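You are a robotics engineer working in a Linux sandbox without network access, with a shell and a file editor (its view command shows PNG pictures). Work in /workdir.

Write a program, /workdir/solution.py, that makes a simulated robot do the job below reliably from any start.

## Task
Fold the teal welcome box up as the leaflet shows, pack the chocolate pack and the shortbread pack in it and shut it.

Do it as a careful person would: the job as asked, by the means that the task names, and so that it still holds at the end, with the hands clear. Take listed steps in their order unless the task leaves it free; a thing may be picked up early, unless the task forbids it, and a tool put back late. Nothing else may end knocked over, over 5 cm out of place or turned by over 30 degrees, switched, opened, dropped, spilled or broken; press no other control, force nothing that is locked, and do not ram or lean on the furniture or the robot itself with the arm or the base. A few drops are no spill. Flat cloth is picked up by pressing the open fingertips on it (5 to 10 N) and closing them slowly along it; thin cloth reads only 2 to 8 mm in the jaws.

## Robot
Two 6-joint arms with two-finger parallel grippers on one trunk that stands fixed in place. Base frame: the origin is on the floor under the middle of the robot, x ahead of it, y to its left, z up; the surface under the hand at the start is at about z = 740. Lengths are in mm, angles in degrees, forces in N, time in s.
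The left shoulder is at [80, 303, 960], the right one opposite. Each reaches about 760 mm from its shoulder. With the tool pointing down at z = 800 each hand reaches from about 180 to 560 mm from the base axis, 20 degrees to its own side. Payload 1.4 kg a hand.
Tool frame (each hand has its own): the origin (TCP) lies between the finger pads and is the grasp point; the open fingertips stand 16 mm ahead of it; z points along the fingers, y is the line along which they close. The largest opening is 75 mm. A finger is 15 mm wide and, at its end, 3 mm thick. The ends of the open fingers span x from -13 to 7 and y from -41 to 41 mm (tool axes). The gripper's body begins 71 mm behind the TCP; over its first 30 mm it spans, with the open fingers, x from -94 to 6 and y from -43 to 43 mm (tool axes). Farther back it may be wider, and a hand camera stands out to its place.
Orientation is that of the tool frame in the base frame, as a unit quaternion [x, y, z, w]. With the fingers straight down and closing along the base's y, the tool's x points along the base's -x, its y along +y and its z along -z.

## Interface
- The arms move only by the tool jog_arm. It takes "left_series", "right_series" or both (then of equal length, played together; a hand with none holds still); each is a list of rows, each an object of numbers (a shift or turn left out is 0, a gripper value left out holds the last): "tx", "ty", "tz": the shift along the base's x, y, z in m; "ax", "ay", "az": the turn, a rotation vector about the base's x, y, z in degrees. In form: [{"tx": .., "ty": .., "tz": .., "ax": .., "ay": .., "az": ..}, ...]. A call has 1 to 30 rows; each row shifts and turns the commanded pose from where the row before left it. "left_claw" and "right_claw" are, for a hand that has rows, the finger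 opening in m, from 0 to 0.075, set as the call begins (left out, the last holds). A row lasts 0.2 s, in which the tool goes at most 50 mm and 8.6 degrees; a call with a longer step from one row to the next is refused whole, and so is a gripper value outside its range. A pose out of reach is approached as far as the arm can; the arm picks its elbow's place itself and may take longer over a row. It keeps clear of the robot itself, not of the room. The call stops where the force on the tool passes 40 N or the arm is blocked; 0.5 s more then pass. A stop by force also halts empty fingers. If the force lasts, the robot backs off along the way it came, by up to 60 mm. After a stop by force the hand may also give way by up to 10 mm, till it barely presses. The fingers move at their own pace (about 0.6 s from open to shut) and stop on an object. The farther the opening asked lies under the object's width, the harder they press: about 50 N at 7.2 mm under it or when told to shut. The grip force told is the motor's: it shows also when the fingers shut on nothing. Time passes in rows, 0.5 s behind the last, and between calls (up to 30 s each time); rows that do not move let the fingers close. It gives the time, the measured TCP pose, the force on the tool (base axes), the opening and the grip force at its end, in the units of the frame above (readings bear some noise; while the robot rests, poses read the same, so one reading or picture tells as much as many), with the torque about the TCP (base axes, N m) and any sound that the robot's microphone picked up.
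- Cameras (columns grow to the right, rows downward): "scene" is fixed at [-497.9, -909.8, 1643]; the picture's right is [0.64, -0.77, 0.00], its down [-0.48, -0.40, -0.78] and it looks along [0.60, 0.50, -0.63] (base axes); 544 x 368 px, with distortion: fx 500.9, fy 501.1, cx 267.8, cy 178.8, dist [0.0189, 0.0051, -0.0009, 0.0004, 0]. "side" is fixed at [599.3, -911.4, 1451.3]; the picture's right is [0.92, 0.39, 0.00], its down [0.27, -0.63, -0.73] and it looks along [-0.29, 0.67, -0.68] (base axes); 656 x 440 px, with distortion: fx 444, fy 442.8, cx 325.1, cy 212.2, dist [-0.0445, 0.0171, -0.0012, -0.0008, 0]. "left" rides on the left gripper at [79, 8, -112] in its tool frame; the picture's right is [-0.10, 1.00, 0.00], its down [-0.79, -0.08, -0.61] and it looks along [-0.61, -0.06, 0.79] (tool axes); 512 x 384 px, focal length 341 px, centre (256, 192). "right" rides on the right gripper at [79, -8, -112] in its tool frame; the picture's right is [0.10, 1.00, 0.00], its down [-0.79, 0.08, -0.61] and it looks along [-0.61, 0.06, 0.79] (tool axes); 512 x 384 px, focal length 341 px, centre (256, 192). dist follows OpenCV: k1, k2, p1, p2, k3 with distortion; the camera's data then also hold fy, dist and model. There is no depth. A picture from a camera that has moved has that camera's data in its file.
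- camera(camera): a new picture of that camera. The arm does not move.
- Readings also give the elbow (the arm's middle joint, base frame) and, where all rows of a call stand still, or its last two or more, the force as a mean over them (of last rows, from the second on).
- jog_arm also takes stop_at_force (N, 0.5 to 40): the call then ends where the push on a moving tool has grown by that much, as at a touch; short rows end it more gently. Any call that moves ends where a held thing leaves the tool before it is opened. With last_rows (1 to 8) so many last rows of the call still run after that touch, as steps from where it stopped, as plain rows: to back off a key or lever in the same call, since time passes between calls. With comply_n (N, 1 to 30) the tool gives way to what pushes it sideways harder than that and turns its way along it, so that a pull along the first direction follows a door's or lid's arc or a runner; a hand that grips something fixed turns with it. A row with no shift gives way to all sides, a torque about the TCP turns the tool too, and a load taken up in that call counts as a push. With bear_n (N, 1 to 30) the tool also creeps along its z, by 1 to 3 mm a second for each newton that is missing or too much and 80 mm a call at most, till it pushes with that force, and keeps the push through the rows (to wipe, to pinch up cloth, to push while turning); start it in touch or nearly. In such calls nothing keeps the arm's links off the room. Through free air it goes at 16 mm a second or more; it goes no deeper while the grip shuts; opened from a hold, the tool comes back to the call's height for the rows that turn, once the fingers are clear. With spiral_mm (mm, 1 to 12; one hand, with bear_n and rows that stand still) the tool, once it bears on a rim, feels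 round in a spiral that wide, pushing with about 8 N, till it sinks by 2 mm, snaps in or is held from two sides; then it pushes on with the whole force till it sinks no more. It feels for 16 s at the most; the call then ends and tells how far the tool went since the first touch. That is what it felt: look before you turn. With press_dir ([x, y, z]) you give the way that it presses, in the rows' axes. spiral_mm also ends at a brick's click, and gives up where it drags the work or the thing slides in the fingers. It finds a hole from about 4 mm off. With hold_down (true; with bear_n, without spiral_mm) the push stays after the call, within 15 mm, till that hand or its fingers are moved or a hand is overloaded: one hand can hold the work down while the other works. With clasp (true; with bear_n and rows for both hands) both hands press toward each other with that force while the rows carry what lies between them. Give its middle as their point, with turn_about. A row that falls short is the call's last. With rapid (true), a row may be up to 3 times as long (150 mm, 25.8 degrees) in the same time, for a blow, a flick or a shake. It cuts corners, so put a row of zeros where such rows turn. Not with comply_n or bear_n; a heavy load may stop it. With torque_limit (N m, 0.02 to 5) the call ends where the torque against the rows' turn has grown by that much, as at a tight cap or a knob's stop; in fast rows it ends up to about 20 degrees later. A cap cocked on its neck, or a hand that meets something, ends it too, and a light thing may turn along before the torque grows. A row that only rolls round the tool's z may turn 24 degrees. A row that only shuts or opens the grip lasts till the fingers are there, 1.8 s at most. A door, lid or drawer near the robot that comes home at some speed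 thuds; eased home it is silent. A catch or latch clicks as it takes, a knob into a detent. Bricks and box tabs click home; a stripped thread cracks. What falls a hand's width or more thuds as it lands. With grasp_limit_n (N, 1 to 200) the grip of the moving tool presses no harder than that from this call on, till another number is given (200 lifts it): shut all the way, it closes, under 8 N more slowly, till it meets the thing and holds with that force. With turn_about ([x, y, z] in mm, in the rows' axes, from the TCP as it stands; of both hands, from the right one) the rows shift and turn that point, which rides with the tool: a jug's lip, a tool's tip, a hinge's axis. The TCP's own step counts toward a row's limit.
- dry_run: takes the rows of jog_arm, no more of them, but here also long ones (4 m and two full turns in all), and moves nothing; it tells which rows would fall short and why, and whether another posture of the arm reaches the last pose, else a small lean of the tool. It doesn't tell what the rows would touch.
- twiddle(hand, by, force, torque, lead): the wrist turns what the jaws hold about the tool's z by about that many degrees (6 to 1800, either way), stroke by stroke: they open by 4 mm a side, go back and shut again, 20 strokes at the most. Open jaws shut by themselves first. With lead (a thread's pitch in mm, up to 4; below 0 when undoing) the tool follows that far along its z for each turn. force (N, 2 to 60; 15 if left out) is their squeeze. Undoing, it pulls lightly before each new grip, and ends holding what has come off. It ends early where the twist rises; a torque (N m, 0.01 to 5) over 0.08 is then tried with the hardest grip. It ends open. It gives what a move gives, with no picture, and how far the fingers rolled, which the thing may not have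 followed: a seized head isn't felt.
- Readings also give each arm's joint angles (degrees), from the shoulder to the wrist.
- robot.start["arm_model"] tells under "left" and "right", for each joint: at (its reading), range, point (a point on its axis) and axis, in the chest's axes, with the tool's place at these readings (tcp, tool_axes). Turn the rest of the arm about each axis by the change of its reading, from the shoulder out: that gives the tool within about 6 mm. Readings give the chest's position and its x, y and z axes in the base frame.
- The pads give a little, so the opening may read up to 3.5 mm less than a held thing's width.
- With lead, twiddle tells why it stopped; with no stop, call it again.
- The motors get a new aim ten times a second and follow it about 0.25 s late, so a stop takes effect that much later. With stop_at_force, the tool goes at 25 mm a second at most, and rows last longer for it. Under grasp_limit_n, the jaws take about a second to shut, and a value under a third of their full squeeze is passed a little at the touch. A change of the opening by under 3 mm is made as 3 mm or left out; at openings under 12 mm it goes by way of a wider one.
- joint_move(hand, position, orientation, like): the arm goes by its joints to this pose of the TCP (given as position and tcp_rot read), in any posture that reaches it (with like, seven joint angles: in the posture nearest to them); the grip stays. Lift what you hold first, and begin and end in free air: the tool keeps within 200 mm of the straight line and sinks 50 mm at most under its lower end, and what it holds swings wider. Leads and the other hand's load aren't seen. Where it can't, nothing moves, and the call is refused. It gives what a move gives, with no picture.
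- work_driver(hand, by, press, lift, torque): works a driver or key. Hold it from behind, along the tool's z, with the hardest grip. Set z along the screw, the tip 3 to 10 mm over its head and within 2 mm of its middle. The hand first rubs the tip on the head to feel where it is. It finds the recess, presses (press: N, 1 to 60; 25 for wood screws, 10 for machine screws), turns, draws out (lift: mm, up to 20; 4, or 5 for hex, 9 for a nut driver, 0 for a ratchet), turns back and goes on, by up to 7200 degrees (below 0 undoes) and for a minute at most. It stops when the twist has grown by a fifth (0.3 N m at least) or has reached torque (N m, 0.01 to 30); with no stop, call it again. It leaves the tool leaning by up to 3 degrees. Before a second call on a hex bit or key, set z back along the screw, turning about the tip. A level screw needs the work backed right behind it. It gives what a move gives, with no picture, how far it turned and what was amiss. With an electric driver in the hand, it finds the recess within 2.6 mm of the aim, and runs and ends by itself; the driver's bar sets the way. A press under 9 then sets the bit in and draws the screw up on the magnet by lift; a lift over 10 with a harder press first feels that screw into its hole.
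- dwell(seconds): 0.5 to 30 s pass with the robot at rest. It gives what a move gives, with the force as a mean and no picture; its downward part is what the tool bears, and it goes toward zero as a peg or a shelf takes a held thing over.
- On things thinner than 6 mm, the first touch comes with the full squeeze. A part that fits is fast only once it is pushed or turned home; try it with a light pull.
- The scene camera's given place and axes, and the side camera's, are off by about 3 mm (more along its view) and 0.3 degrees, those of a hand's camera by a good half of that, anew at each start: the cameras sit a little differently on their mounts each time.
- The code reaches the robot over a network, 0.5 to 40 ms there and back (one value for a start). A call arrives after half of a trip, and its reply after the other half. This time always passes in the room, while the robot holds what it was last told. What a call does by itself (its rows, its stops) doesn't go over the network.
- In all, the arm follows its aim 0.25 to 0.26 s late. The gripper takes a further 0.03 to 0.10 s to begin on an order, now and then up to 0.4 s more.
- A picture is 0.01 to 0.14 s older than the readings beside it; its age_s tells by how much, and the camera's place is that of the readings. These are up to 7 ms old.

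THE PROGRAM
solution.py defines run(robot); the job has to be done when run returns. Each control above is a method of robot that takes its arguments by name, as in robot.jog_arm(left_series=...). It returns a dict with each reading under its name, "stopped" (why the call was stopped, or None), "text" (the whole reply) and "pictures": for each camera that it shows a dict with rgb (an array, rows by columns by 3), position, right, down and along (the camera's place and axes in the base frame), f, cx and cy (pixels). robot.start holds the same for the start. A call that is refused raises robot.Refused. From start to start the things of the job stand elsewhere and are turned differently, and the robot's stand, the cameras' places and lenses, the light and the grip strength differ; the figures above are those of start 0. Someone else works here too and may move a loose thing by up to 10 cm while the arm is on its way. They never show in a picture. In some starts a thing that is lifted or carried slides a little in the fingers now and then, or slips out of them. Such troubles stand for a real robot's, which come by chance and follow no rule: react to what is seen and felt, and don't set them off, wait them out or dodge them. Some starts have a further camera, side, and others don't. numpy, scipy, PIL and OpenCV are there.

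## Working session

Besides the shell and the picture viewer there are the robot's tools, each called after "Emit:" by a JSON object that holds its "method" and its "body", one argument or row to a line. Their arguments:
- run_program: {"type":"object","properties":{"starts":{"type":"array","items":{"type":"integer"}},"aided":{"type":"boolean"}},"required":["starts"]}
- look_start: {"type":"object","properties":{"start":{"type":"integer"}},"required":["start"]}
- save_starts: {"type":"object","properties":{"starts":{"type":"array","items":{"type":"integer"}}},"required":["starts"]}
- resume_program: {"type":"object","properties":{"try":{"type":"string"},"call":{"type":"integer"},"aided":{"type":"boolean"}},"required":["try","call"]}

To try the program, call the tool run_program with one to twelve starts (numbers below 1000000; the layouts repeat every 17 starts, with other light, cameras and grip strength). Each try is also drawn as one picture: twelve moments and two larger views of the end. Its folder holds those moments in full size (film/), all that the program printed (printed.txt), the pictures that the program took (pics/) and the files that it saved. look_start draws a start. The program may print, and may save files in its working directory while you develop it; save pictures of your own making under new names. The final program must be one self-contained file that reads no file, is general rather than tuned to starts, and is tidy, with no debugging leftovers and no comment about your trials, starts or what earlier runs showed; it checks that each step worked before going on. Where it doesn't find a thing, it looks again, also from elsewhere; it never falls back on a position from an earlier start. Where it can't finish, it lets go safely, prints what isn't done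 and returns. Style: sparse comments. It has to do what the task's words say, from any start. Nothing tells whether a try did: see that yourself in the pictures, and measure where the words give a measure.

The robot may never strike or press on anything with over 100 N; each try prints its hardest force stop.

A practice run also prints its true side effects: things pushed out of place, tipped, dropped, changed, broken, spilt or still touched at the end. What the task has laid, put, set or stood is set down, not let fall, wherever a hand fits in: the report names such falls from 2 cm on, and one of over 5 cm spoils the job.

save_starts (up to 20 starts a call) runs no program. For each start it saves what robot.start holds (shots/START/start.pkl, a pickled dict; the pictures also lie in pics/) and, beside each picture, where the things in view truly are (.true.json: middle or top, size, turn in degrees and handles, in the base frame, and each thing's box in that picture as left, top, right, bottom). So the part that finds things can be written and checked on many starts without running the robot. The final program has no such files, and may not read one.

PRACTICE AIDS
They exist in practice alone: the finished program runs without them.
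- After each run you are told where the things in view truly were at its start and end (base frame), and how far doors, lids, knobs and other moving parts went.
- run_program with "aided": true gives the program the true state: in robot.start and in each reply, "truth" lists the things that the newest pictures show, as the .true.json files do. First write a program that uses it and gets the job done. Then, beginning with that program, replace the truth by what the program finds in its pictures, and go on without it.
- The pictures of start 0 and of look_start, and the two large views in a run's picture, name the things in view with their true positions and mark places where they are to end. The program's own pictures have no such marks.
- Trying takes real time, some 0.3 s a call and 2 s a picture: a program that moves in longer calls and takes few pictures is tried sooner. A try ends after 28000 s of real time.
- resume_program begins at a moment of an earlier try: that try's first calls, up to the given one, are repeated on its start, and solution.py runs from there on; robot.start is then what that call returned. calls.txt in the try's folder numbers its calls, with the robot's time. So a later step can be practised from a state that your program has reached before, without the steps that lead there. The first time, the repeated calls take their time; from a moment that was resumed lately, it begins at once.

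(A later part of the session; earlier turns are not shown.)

```bash
cd /workdir/dev && wc -l *.py && cat shut.py x17.py off.py
```

```text
    23 a1.py
    13 a10.py
    16 a11.py
    16 a12.py
    24 a2.py
    28 a3.py
    26 a4.py
    24 a5.py
    17 a6.py
    25 a7.py
    12 a8.py
    10 a9.py
   290 arm.py
   125 box.py
    68 box0.py
    44 e1.py
    47 e2.py
    22 e3.py
    40 ears.py
    25 f1.py
   476 folds.py
    83 front.py
    43 geo.py
    68 harness.py
   189 job.py
    24 k0.py
    92 kin.py
    77 lid.py
    96 lift.py
    24 mock.py
    14 o1.py
    12 o2.py
     7 o3.py
    16 off.py
    97 old_box.py
    98 old_ears6.py
   171 old_folds.py
   208 old_folds2.py
   361 old_folds3.py
   374 old_folds4.py
   309 old_folds5.py
   379 old_folds6.py
   125 old_front6.py
   307 old_see.py
   112 plan.py
    81 pry.py
    49 rect.py
   397 see.py
     8 sheet.py
   109 shut.py
    28 t1.py
    17 t2.py
    11 tr.py
    30 vt.py
    23 vt2.py
    29 x0.py
    39 x1.py
    14 x10.py
     9 x11.py
    10 x12.py
     8 x13.py
     8 x14.py
    16 x15.py
    11 x16.py
     7 x17.py
    28 x2.py
    43 x3.py
    47 x4.py
    20 x5.py
    20 x6.py
    13 x7.py
    33 x8.py
    21 x9.py
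    44 xb.py
  5830 total
from lid import *


class Poke:
    """Shut fingertips that keep their direction and touch the box at one point after another."""

    def __init__(self, cell, hand, toward, turn, lean, spin):
        ahead = cell.belief.place[2] / RAD + toward + turn
        self.hand, self.R, self.options = hand, leaning(ahead, lean, ahead + spin), (hand, turn, lean, spin)
        self.cost = abs(turn) / 150

    def pose(self, point, way, force=0.0):
        corners = np.array([(x, y, 16.0) for x in (-5, 6) for y in (-3, 3)]) @ self.R.T
        nearness = np.exp(corners @ way)
        return point - nearness @ corners / nearness.sum(), self.R, force * way


class Shut(Poke):
    """The push on the lid's outer face; the angle counts from the table behind the box."""
    reach = 130.0

    def __init__(self, cell, hand, turn, lean, spin):
        super().__init__(cell, hand, -90, turn, lean, spin)
        self.state, self.start = cell.belief.state, cell.belief.angle('back') + cell.belief.angle('lid')
        self.rest = cell.belief.angle('lid')
        self.cost += abs(lean - 35) / 100

    def shape(self, angle):
        back = min(angle - self.rest, 90)
        return shaped(self.state, {'back': back, 'lid': angle - back})

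    def at(self, angle, gap=0.0, force=0.0):
        R, t = panel_frame(self.shape(angle), 'lid')
        slope = self.R[:, 2] @ R[:, 2] / max(-self.R[:, 2] @ R[:, 1], 0.3)
        gap += (153 - self.reach) * max(0.2 - slope, 0)
        return self.pose(R @ [0, 130.6 + self.reach, -HALF - gap] + t, R[:, 2], force)

    def angle(self, arm):
        p, R = arm.pose()
        tip = p + R[:, 2] * 16
        angles = np.arange(self.start, 186, 0.5)
        return angles[np.argmin([np.linalg.norm(self.at(a)[0] + self.R[:, 2] * 16 - tip) for a in angles])]

    def outline(self, shared=False):
        angles = (130, 160, 168) if shared else np.linspace(self.start, 180, 6)
        return [(*self.at(self.start, 25)[:2], 0, 0 * UP)] * (not shared) + [
            (*self.at(a)[:2], 0, -10 * UP * (a == 180)) for a in angles]


class Tuck(Poke):
    """The fingertips that first hold the box by its front wall and then push the flap in."""

    def __init__(self, cell, hand, turn, lean, spin):
        super().__init__(cell, hand, 90, turn, lean, spin)
        self.cell, self.push, self.tip = cell, -10 * UP, np.array([0, 0, 16.0])
        self.p = self.pose(cell.spot(0, -78, 52.2), -UP)[0]
        self.cost += (55 - lean) / 100

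    def at(self, y, z):
        return self.pose(self.cell.spot(0, y, z), self.cell.way(0, 1))[:2]

    def stance(self):
        return [self.at(-62, 78)]

    def outline(self):
        return [(self.p, self.R, 0, self.push)] + [(*self.at(*point), 0, 0 * UP) for point in ((-130, 90), (-62, 78), (-66, 60))]


class Closer(Lid):
    def close(self):
        shut, tuck = self.pair([Shut(self, 'right', turn, lean, spin) for turn in range(-45, 46, 15) for lean in (25, 35, 45) for spin in (0, 90, 270)],
                               LID, self.choose([Tuck(self, 'left', turn, lean, spin) for turn in range(-45, 46, 15) for lean in (45, 55)
                                                 for spin in (0, 90, 270)], NAMES))
        hand, arm = shut.hand, self.arms[shut.hand]
        self.park(hand)
        self.hold(tuck)
        p, R, _ = shut.at(shut.start, 25)
        self.travel(hand, p - 40 * R[:, 2], R, 0)
        self.go(hand, p, R, 10)
        self.go(hand, *shut.at(shut.start)[:2], 8)
        for a, b in ((shut.start, 60), (60, 90), (90, 110), (110, 128)):
            self.follow({hand: [shut.at(angle, 0, 1.0 * (angle > 90)) for angle in np.arange(a + 2, b + 1, 2)]})
            self.note(f'lid {b}', hand, shut.angle(arm), arm.force)
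        self.follow({tuck.hand: [(tuck.p, tuck.R, share * tuck.push) for share in (0.5, 0)] + [tuck.at(y, z) for y, z in ((-82, 66), (-100, 78), (-130, 85))]})
        self.note('off', hand, shut.angle(arm))
        save(self, 'half')
        for b in (134, 140, 146, 152, 159):
            self.follow({hand: [shut.at(angle, 0, 1.0) for angle in np.linspace(b - 5, b, 4)]})
            self.note(f'lid {b}', hand, shut.angle(arm), arm.force)
        self.snap('left'); self.snap('side')
        if shut.angle(arm) < 152:
            raise Trouble('a wing is stuck')
        self.go(tuck.hand, *tuck.at(-105, 86), 10)
        for y, z in ((-85, 82), (-72, 78), (-62, 76)):
            self.go(tuck.hand, *tuck.at(y, z), 4)
            self.note('tuck', tuck.hand)
        for angle, y, z in ((163, -63, 70), (166, -65, 64), (169, -66, 60)):
            self.follow({hand: [shut.at(angle, 0, 1.0)] * 2, tuck.hand: [tuck.at(y, z)] * 2})
            self.note(f'both {angle}', tuck.hand, shut.angle(arm))
        self.follow({tuck.hand: [tuck.at(y, z) for y, z in ((-74, 62), (-90, 68), (-120, 85), (-150, 110))]})
        self.note('away', hand, shut.angle(arm))
        for force in (1, 4, 7, 10):
            self.follow({hand: [shut.at(180, 0, force)] * 2})
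            self.note(f'home {force}', hand, shut.angle(arm), arm.force, self.heard[-30:])
        self.wait(10)
        self.follow({hand: [shut.at(180, 0, 4)] + [shut.at(180, gap) for gap in (0, 15, 40, 70)]})
        self.note('free', hand)
        self.wait(20)
        self.note('later', hand)
def run(robot):
    J = fresh(Closer, robot, '057_start10/ck_all.pkl'); robot = J.robot
    try:
        J.close()
        J.park('left'); J.park('right'); J.snap('scene'); log(robot.tell()); save(J, 'all')
    except Trouble as e: log(e)
    finally: finish(J)
# offline access to a checkpoint
import os, runpy, numpy as np
os.environ['MOCK'] = '1'; os.makedirs('/tmp/mock', exist_ok=True); os.chdir('/tmp/mock')
G = runpy.run_path('/workdir/solution.py'); G = G['run'].__globals__; globals().update({k: v for k, v in G.items() if not k.startswith('__')})
class R0:
    start = {}; Refused = Exception
    def adopt(s, j): pass
def ck(path, cls=None): return load(cls or Folder, R0(), '/workdir/runs/' + path)
def marks(J, moves, skip, beside=None, n=6):
    out = []
    for m in moves:
        other = J.arms[OTHER[m.hand]]
        poses = beside.outline() if beside else [(*HOME[other.hand], 75)]
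        S = J.space(m.hand, skip, [(other.solve(*p[:2])[0], p[2]) for p in poses]); S.marks = np.full(4, -9.)
        f = S.rate(m.outline()); out.append((f - m.cost, m.options, round(f, 2), round(m.cost, 2), np.round(S.marks, 2).tolist()))
    for o in sorted(out, key=lambda o: -o[0])[:n]: print(*o[1:])
```

```bash
cd /workdir/dev && cat folds.py
```

```text
from job import *

# ---------------------------------------------------------------- moves

LENGTH = {'side': 49.2, 'front': 49.2, 'inner': 48.1, 'top': 54.8, 'flap': 40.8, 'wing': 40.8, 'front ear': 60.7, 'back ear': 56.7}
PLACES = {'side': (0, -35, 35), 'inner': (0, -15, 15), 'top': (0, -15, 15), 'flap': (0, -40, 40), 'wing': (222, 205, 240)}

FRONT = ['front', 'top', 'inner']


def kind(name):
    return name.strip('+-')


def carried_by(name):
    return [n for n, moved in zip(NAMES, MOVED_BY[:, CREASES.index(name)]) if moved]


def sets_to(angle):
    """Where a crease comes to rest after it has been held at an angle."""
    return max(0.65 * (angle - 11), 0)


def swung(pose, origin, turn):
    R = rot(turn)
    return origin + R @ (pose[0] - origin), R @ pose[1]


def lowest_corner(R, ys):
    corners = np.array([(x, y, 16.0) for x in (-5, 6) for y in ys])
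    return corners[(corners @ R[2]).argmin()]


def bearing(hand, p):
    return np.degrees(np.arctan2(p[1] - 300 * SIGN[hand], p[0] - 60))


def give(cell, hand, pose, push):
    """How far the arm yields to a push."""
    q = ik(hand, *pose)[0]
    return np.linalg.norm(jacobian(hand, q)[:3] @ cell.arms[hand].strain(q, push / 10)) * 10


class Hold:
    """Shut fingers pressing the card on the table."""

    def __init__(self, cell, force, hand, x, y, turn, lean, spin):
        self.hand, self.push, self.options = hand, -force * UP, (hand, x, y, turn, lean, spin)
        at = cell.spot(x, y, 2 * HALF)
        ahead = bearing(hand, at)
        self.R = leaning(ahead + turn, lean, ahead + spin)
        self.tip = lowest_corner(self.R, (-3, 3))
        self.p = at - self.R @ self.tip
        self.cost = give(cell, hand, (self.p, self.R), self.push) / 300

    def outline(self):
        return [(self.p, self.R, 0, self.push), (self.p + 60 * UP, self.R, 0, 0 * UP)]

    def stance(self):
        return [(self.p, self.R)]


class Drag:
    """Both open fingertips pressing on the card and taking it along."""

    def __init__(self, cell, place, hand, y, spin, lean):
        self.hand, self.options = hand, (hand, y, spin, lean)
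        at, now = cell.spot(0, y, 2 * HALF), cell.belief.place
        across = heading(bearing(hand, at) + spin)
        self.R = frame(-UP + np.tan(lean * RAD) * np.cross(across, UP), across)
        self.tip = lowest_corner(self.R, [0])
        self.p, self.centre = at - self.R @ self.tip, cell.spot(0, 0)
        self.shift, self.turn = np.r_[place[:2] - now[:2], 0], (place[2] - now[2] + np.pi) % (2 * np.pi) - np.pi
        self.cost = 0.1 * (abs(y) != 106) + give(cell, hand, (self.p, self.R), -9 * UP) / 200

    def at(self, t, height=0.0):
        p, R = swung((self.p, self.R), self.centre, UP * self.turn * t)
        return p + self.shift * t + height * UP, R

    def outline(self):
        return [(*self.at(t, height), 75, -9 * UP * (height == 0)) for t, height in ((0, 40), (0, 0), (0.5, 0), (1, 0), (1, 40))]


class Crease:
    """A panel's crease in the room, at one place along it."""

    def __init__(self, state, name, shift):
        parent, at, axis, _ = PANELS[name]
        R, t = panel_frame(state, parent)
        self.length = LENGTH.get(kind(name))
        self.origin = R @ [*np.add(at, np.abs(axis) * shift), 0] + t
        self.axis, self.normal = R @ [*axis, 0], R[:, 2]
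        self.out = np.cross(self.normal, self.axis)

    def along(self, angle):
        return self.out * np.cos(angle * RAD) + self.normal * np.sin(angle * RAD)


class Pinch(Crease):
    """One fingertip stands on the lying card behind a crease, while the other takes the panel's edge up and over."""
    push = -20 * UP

    def __init__(self, cell, name, rest, back, top, hand, flip, lean, shift):
        super().__init__(cell.belief.state, name, shift)
        self.hand, self.flip, self.rest, self.back, self.top = hand, flip, rest, back, top
        self.options = (hand, flip, lean, shift, top, round(back))
        self.reach = self.length * np.cos(rest * RAD)
        self.wide = 75 if rest > 50 else self.reach + back + 3
        self.R = frame(-UP + np.tan(lean * RAD) * self.axis, -flip * self.out)
        self.corner = lowest_corner(self.R, [0])[0]
        self.foot = self.origin - back * self.out + HALF * UP
        self.cost = (abs(shift - PLACES[kind(name)][0]) / 1000 + abs(lean) / 200 - top / 60 +
                     give(cell, hand, self.pose(top, 50), self.push) / 350)

    def tip(self, width, outer=False):
        return np.array([self.corner, self.flip * (-width / 2 if outer else width / 2 + 3), 16])

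    def tips(self, arm):
        p, R = arm.pose()
        return np.array([self.tip(arm.width, outer) for outer in (False, True)]) @ R.T + p

    def pose(self, roll, width, height=0.0):
        R = rot(self.axis * roll * RAD) @ self.R
        return self.foot + height * UP - R @ self.tip(width), R

    def holding(self, angle):
        """The roll and the opening at which the outer finger holds the panel at an angle."""
        roll = np.clip(angle - 80, 0, self.top)
        tilt = (angle - roll) * RAD
        if tilt < np.pi / 2:
            return roll, self.back * np.cos(roll * RAD) + self.length * np.cos(tilt) - 3
        return roll, (self.back * np.sin(angle * RAD) + HALF * (1 + np.cos(angle * RAD))) / np.sin(tilt) - 3

    def outline(self):
        rise = self.length * np.sin(self.rest * RAD) + 25
        return [(*self.pose(roll, width, height), width, self.push * (height == 0))
                for roll, width, height in ((0, self.wide, rise), (-3, self.wide, 0), (self.top, self.wide, 0),
                                            (self.top, self.wide if self.back < 12 else 12, 0))]


class Grip:
    """A panel held by its faces and taken through shapes of the box. A stage is a shape (degrees by crease, or a place),
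    a lift in N that leads the hand on the way there, and the seconds for which the shape is held."""
    opening, thickness, squeeze = 30, 3.0, 0

    def __init__(self, cell, name, hand, flip, lean, shift, radius, stages, cost, held=None):
        self.name, self.hand, self.stages, self.cost, self.options = name, hand, stages, cost, (hand, flip, lean, shift, stages[1][0])
        if name == 'front':
            self.opening, self.thickness, self.squeeze = 36, 9.7, 3
        at, axis = (np.array([*part, 0.0]) for part in PANELS[name][1:3])
        out = np.cross(UP, axis)
        self.R = frame(-out * np.cos(lean * RAD) + axis * np.sin(lean * RAD), flip * UP)
        self.tip = np.array([6.0 if self.R[:, 0] @ out < 0 else -5.0, 0, 16])
        self.p = at + np.abs(axis) * shift + radius * out + (self.thickness / 2 - HALF) * UP - self.R @ self.tip
        self.states, self.held = [cell.belief.state], held or len(stages)
        for shape, _, _ in stages:
            self.states.append(shaped(self.states[-1], shape))
        del self.states[0]

    def pose(self, state, back=0.0):
        R, t = panel_frame(state, self.name)
        return R @ (self.p - back * self.R[:, 2]) + t, R @ self.R

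    def steps(self, k, degrees=6.0):
        a, b = self.states[k - 1:k + 1]
        far = np.linalg.norm(self.pose(a)[0] - self.pose(b)[0]) / 2.5
        return np.linspace(a, b, int(max(np.abs(b - a)[2:].max() / RAD, far) / degrees) + 2)[1:]

    def approach(self):
        return [self.pose(self.states[0], back) for back in (45, 0)]

    def outline(self, shared=False):
        states = [state for k in range(1, self.held if shared else len(self.states)) for state in self.steps(k, 36)]
        return [(*pose, self.opening, 0 * UP) for pose in self.approach()] + [(*self.pose(state), 3, 0 * UP) for state in states] + [
            (*self.pose(self.states[-1], 45), 30, 0 * UP)] * (not shared or self.held == len(self.states))


class Prop(Grip):
    """A grip on a standing wall that steadies the box, and can tip it so that its lying panels come off the table."""

    def __init__(self, cell, name, tilt, force, hand, flip, lean, shift):
        super().__init__(cell, name, hand, flip, lean, shift, 24, [({}, 0, 0), (tilt, 0, 0), ({'pitch': 0, 'roll': 0}, 0, 0)],
                         abs(lean) / 200 + abs(shift) / 500)
        self.force = force

    def bearing(self, state):
        """Flat on the table, the box is pressed down: by the push near the wall, and by a lean of the wall beyond it."""
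        if state[-2:].any():
            return (*self.pose(np.r_[self.states[0][:-2], state[-2:]]), 0 * UP)
        return (*self.pose(shaped(self.states[0], {'front': 94})), -self.force * UP)

    def stance(self):
        return [self.pose(state) for state in self.states[:2]]


class Scoop(Grip, Crease):
    """A grip on a panel that lies low: one finger goes behind its edge, and it rights itself between the closing fingers."""
    opening = 66

    def __init__(self, cell, name, rest, hand, flip, lean, shift, stages, cost, held=None):
        Crease.__init__(self, shaped(cell.belief.state, stages[0][0]), name, shift)
        self.rest, self.low = rest, stages[0][0][name]
        room = self.edge(rest)[2] - TABLE - 3 * self.along(self.low + 90)[2] - 1
        self.depth = min(room / max(self.along(self.low)[2], 0.1), 0.42 * self.length, 18)
        self.gap = np.clip(room - self.depth, 8, 15)
        super().__init__(cell, name, hand, flip, lean, shift, self.length - self.depth, stages, cost, held)

    def edge(self, angle):
        return self.origin + self.along(angle) * self.length - self.along(angle + 90) * HALF

    def behind(self, angle, width, depth, gap=0.0):
        R = self.pose(self.states[0])[1]
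        return self.edge(angle) - depth * self.along(self.low) + (width / 2 - gap) * self.along(self.low + 90) - R @ self.tip, R

    def approach(self):
        return [self.behind(self.rest, self.opening, depth, self.gap) for depth in (-25, -4, self.depth + 1)]


# ---------------------------------------------------------------- folding


class Folder(Cell):
    def wait(self, seconds):
        self.take(self.robot.dwell(seconds=seconds))

    def drag(self, place):
        moves = [Drag(self, place, hand, y, spin, lean) for hand in SIGN for y in (-106, 0, 106, 200)
                 for spin in range(0, 360, 30) for lean in (-25, -10, 10, 25)]
        drag = self.best(moves, (), 'move the box')
        hand = drag.hand
        self.travel(hand, *drag.at(0, 25), 75)
        self.go(hand, *drag.at(0, -1), 8)
        self.follow({hand: [(*drag.at(0), -9 * UP)] * 2}, point=drag.tip)
        start = self.arms[hand].pose()
        way = drag.at(1)[0] - drag.p
        n = int(max(np.linalg.norm(way) / 10, abs(drag.turn) / RAD / 2)) + 2
        pull = 4 * way / (np.linalg.norm(way) + 5) - 9 * UP
        self.follow({hand: [(*drag.at(k / n), pull) for k in range(n + 1)]}, point=drag.tip)
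        extra, twist = np.zeros(3), 0.0
        for _ in range(4):
            p, R = self.arms[hand].pose()
            short, askew = (way - p + start[0]) * [1, 1, 0], drag.turn - rotvec(R @ start[1].T)[2]
            if np.linalg.norm(short) < 4 and abs(askew) < 1.5 * RAD:
                break
            extra, twist = extra + short, twist + askew
            goal = drag.at(1)
            self.follow({hand: [(goal[0] + extra, rz(twist) @ goal[1], pull)] * 2}, point=drag.tip)
        p, R = self.arms[hand].pose()
        self.follow({hand: [(p, R, -5 * UP)] + [(p + height * UP, R) for height in (2, 12, 25, 40)]})
        self.belief.place[:] += [*drag.shift[:2], drag.turn]
        self.belief.loosen(6, 4)
        return hand

    def best(self, moves, skip, purpose):
        """The best of the moves for one hand, with the other hand put out of its way."""
        moves = self.choose(moves, skip)
        if not moves:
            raise Trouble(f'no hand can {purpose}')
        self.note(purpose, None, moves[0].options, round(moves[0].fit, 2))
        self.park(OTHER[moves[0].hand])
        return moves[0]

    def presses(self, hand, spots, force):
        return self.choose([Hold(self, force, hand, x, y, turn, lean, spin) for x, y in spots
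                            for turn in (-60, -30, 0, 30, 60) for lean in (20, 40) for spin in (90, 180, 270)], ())

    def props(self, hand, names, force, **tilt):
        return [prop for name in names for prop in self.choose(
            [Prop(self, name, tilt, force, hand, flip, lean, shift) for flip in (1, -1) for lean in range(-45, 46, 15) for shift in (-30, 0, 30)],
            FRONT if name == 'front' else [name])]

    def pair(self, moves, skip, holds):
        """The best move together with one of the other hand's holds."""
        moves = self.choose(moves, skip)[:14]
        best = (-np.inf, None, None)
        for move in moves:
            space = self.beside(move)
            for hold in holds:
                if min(move.fit, hold.fit) - move.cost - hold.cost > best[0]:
                    fit = min(move.fit, hold.fit, *((space.gaps(space.arm.solve(*pose)[0], 0)[1] - 20) / 25 for pose in hold.stance()))
                    if fit > 0:
                        best = max(best, (fit - move.cost - hold.cost, move, hold), key=lambda b: b[0])
        if best[1] is None:
            raise Trouble('there is no room for both hands')
        self.note('pair', None, best[1].options, round(best[1].fit, 2), best[2].options, round(best[0] + best[1].cost + best[2].cost, 2))
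        return best[1:]

    def hold(self, hold):
        hand = hold.hand
        if isinstance(hold, Prop):
            if not self.seize(hold):
                self.release(hold, hold.states[0])
                raise Trouble(f'the {hold.name} was missed')
            self.follow({hand: [hold.bearing(state) for state in hold.steps(1, 3)]}, rest=2)
            self.belief.tilt = hold.states[1][-2:]
            self.note('tipped', hand, np.degrees(rotvec(self.arms[hand].pose()[1] @ hold.pose(hold.states[0])[1].T)))
            return
        self.travel(hand, hold.p + 30 * UP, hold.R, 0)
        self.go(hand, hold.p - UP, hold.R, 8)
        self.follow({hand: [(hold.p - UP, hold.R, share * hold.push) for share in (0.25, 0.5, 0.75, 1)]}, point=hold.tip)

    def unhold(self, hold):
        if isinstance(hold, Prop):
            flat, tilt = hold.states[0], self.belief.tilt
            self.follow({hold.hand: [hold.pose(np.r_[flat[:-2], tilt * share]) for share in np.linspace(1, 0, 6 if tilt.any() else 2)]})
            self.belief.tilt = np.zeros(2)
            return self.release(hold, flat)
        self.follow({hold.hand: [(hold.p, hold.R, share * hold.push) for share in (0.6, 0.3, 0)] +
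                     [(hold.p + height * UP, hold.R) for height in (10, 25, 45, 60)]}, point=hold.tip)

    def pinch_for(self, name, rest, back):
        return self.best([Pinch(self, name, rest, back, top, hand, flip, lean, shift) for hand in SIGN for flip in (1, -1)
                          for top in (24, 30, 36) for lean in (-35, -25, -12, 12, 25, 35) for shift in PLACES[kind(name)]],
                         carried_by(name), f'bend the {name}')

    def stand(self, pinch, rolls, width, claw=None, share=1.0, rest=0):
        """Roll and open the hand about its standing fingertip."""
        self.follow({pinch.hand: [pinch.pose(roll, width, -1) for roll in rolls]}, claw and {pinch.hand: claw},
                    {pinch.hand: share * pinch.push}, rest, pinch.tip(width))

    def anchor(self, pinch):
        hand, width = pinch.hand, pinch.wide
        self.travel(hand, *pinch.outline()[0][:3])
        self.land(hand, *pinch.pose(2, width), pinch.tip(width), care=np.outer(pinch.out, pinch.out))
        self.stand(pinch, [2], width, share=0.5)
        self.stand(pinch, [2], width)
        if self.arms[hand].force[2] < 19:
            pinch.push = pinch.push * min(21 / max(self.arms[hand].force[2], 1), 1.35)
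            self.stand(pinch, [2], width)

    def nip(self, pinch):
        """Bring the outer fingertip down till it all but touches the table, and close till it meets the edge."""
        arm, roll, claw, drop = self.arms[pinch.hand], 2.0, pinch.wide, 1.6
        for _ in range(26):
            before = pinch.tips(arm)
            missing = drop - before[0, 2] + before[1, 2]
            if missing > 0.25 and claw == pinch.wide and roll > -9 or missing < -1.2 and claw == pinch.wide:
                roll -= np.sign(missing) * np.clip(0.8 * abs(missing), 0.5, 2)
                self.stand(pinch, [roll], claw)
                continue
            claw -= 3.1
            self.stand(pinch, [roll] * 2, claw, claw)
            inner, outer = (pinch.tips(arm) - before) @ pinch.out
            self.note(' nip', pinch, round(roll, 1))
            if arm.grip > 5:
                return roll, claw
            if inner > 0.5 - outer or claw < pinch.reach - 6:
                drop += 1 if claw < pinch.reach - 6 else -0.9
                roll, claw = roll + 2.5, pinch.wide
                self.stand(pinch, [roll] * 2, claw, claw)
                if abs((pinch.tips(arm)[0] - pinch.foot) @ pinch.out) > 5:
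                    break
        return roll, claw

    def leave(self, pinch, roll, width):
        hand, now = pinch.hand, self.arms[pinch.hand].width
        for w in np.linspace(now, width, int((width - now) / 14) + 2)[1:]:
            self.stand(pinch, [roll], w, w, 0.6)
        self.stand(pinch, [roll], width, share=0.25)
        self.follow({hand: [pinch.pose(roll * (1 - k / 8), width, 12 * k) for k in range(1, 7)]})

    def pry(self, name):
        """Pinch a lying panel between its edge and its crease, and roll it up till it keeps a bend."""
        pinch = self.pinch_for(name, max(self.belief.angle(name), 0), 8)
        arm = self.arms[pinch.hand]
        self.anchor(pinch)
        roll, claw = self.nip(pinch)
        pinch.foot = pinch.foot + pinch.out * ((pinch.tips(arm)[0] - pinch.foot) @ pinch.out)
        trace = []
        for k, ahead in enumerate(np.linspace(roll + 2, pinch.top, 9)):
            if arm.grip < 1.5:
                break
            roll = ahead
            self.stand(pinch, [roll - 2 * (k > 0), roll], arm.width)
            while k == 0 and 3 < arm.grip < 10 and arm.width > pinch.reach:
                claw -= 3.1
                self.grip(pinch.hand, claw, 2)
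            trace.append(f'{arm.width:.0f}/{arm.grip:.0f}')
        self.note(f' roll {roll:.0f}', None, *trace)
        self.wait(6 if roll > 10 else 0.5)
        self.leave(pinch, roll, claw + 12)
        self.belief.expect(name, sets_to(pinch.rest + roll), 10)
        return self.check(pinch.hand, name)

    def seize(self, grip):
        hand, (first, *others) = grip.hand, grip.approach()
        self.travel(hand, *first, grip.opening)
        for pose in others:
            self.go(hand, *pose, 7)
        if isinstance(grip, Scoop):
            width = min(grip.depth * np.tan((grip.low - grip.rest) * RAD) + 18, 56) if grip.rest < grip.low else 30
            self.follow({hand: [grip.behind(grip.rest, width, grip.depth + 1, 3)]}, {hand: width})
            self.follow({hand: [grip.behind(a, 3, grip.depth + 2) for a in np.linspace(grip.rest, grip.low, 3)]}, {hand: 0}, rest=2)
        else:
            self.grip(hand, grip.squeeze, 2)
        self.note('shut', hand, self.arms[hand].grip)
        return 0.4 * grip.thickness < self.arms[hand].width < grip.thickness + 2.5

    def release(self, grip, state):
        self.grip(grip.hand, self.arms[grip.hand].width + 28)
        self.go(grip.hand, *grip.pose(state, 45), 12)

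    def work(self, grips, skip, purpose, holds=None):
        """Carry out the best of the grips, with the other hand in one of the holds."""
        grip, hold = (self.best(grips, skip, purpose), None) if holds is None else self.pair(grips, skip, holds)
        hand, state = grip.hand, grip.states[0]
        if hold:
            self.park(hand)
            self.hold(hold)
        for k, (shape, lift, seconds) in list(enumerate(grip.stages))[1:] if self.seize(grip) else ():
            if k == grip.held:
                self.unhold(hold)
                self.park(hold.hand)
                hold = None
            lead = next(iter(shape)) if lift else 'base'
            paths = {hand: [(*grip.pose(state), lift * panel_frame(state, lead)[0][:, 2]) for state in grip.steps(k)]}
            if isinstance(hold, Prop) and (grip.states[k] != state)[-2:].any():
                paths[hold.hand] = [hold.bearing(state) for state in grip.steps(k)]
            self.follow(paths)
            state = grip.states[k]
            self.belief.tilt = state[-2:]
            self.note(f'stage {k}', hand)
            if seconds:
                self.wait(seconds)
        self.release(grip, state)
        if hold:
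            if self.belief.tilt.any():
                self.go(hand, *grip.pose(state, 80), 15)
            self.unhold(hold)
        if state is not grip.states[0]:
            self.belief.assume(state)
        return hand

    def turn_up(self, name):
        """Take a side by its faces and hold it over till the crease has set."""
        rest = self.belief.angle(name)
        hand = self.work([Scoop(self, name, rest, hand, flip, lean, shift,
                                [({name: low}, 0, 0), ({name: high}, 0, 9), ({name: sets_to(high) + 4}, 0, 0)],
                                0.03 * bool(shift) + abs(lean) / 200 + (low - high) / 60)
                          for hand in SIGN for flip in (1, -1) for low in (65, 72, 80) for high in (110, 120, 130, 140)
                          for lean in range(-45, 46, 15) for shift in PLACES[kind(name)]], carried_by(name), f'take hold of the {name}')
        return self.check(hand, name)

    def press_over(self, name, goal, back):
        """Close the fingers on a standing panel till it lies over at an angle, and hold it there till the crease has set."""
        rest = self.belief.angle(name)
        pinch = self.pinch_for(name, rest, back)
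        self.anchor(pinch)
        arm, claw = self.arms[pinch.hand], pinch.wide
        for angle in np.r_[rest, np.linspace(90, goal + 8, 7)]:
            roll, width = pinch.holding(angle)
            claw = min(width, claw - 3.1)
            self.stand(pinch, [roll], claw)
            self.grip(pinch.hand, claw, 1)
            if angle > goal - 5:
                self.note(f' over {angle:.0f}', pinch)
            if angle > goal - 15 and arm.grip > 3:
                break
        self.wait(10)
        self.leave(pinch, roll, 70)
        self.belief.expect(name, sets_to(goal), 10)
        return self.check(pinch.hand, name)

    def crease(self, name, enough, goal, back):
        """Work a panel up from the table and over toward the goal angle, till it rests high enough."""
        for _ in range(9):
            angle = self.belief.angle(name)
            if angle > enough:
                return
            if angle < 18:
                self.pry(name)
            elif angle < 55:
                self.turn_up(name)
            else:
                self.press_over(name, goal, back)
        raise Trouble(f'the {name} does not stay up')
```

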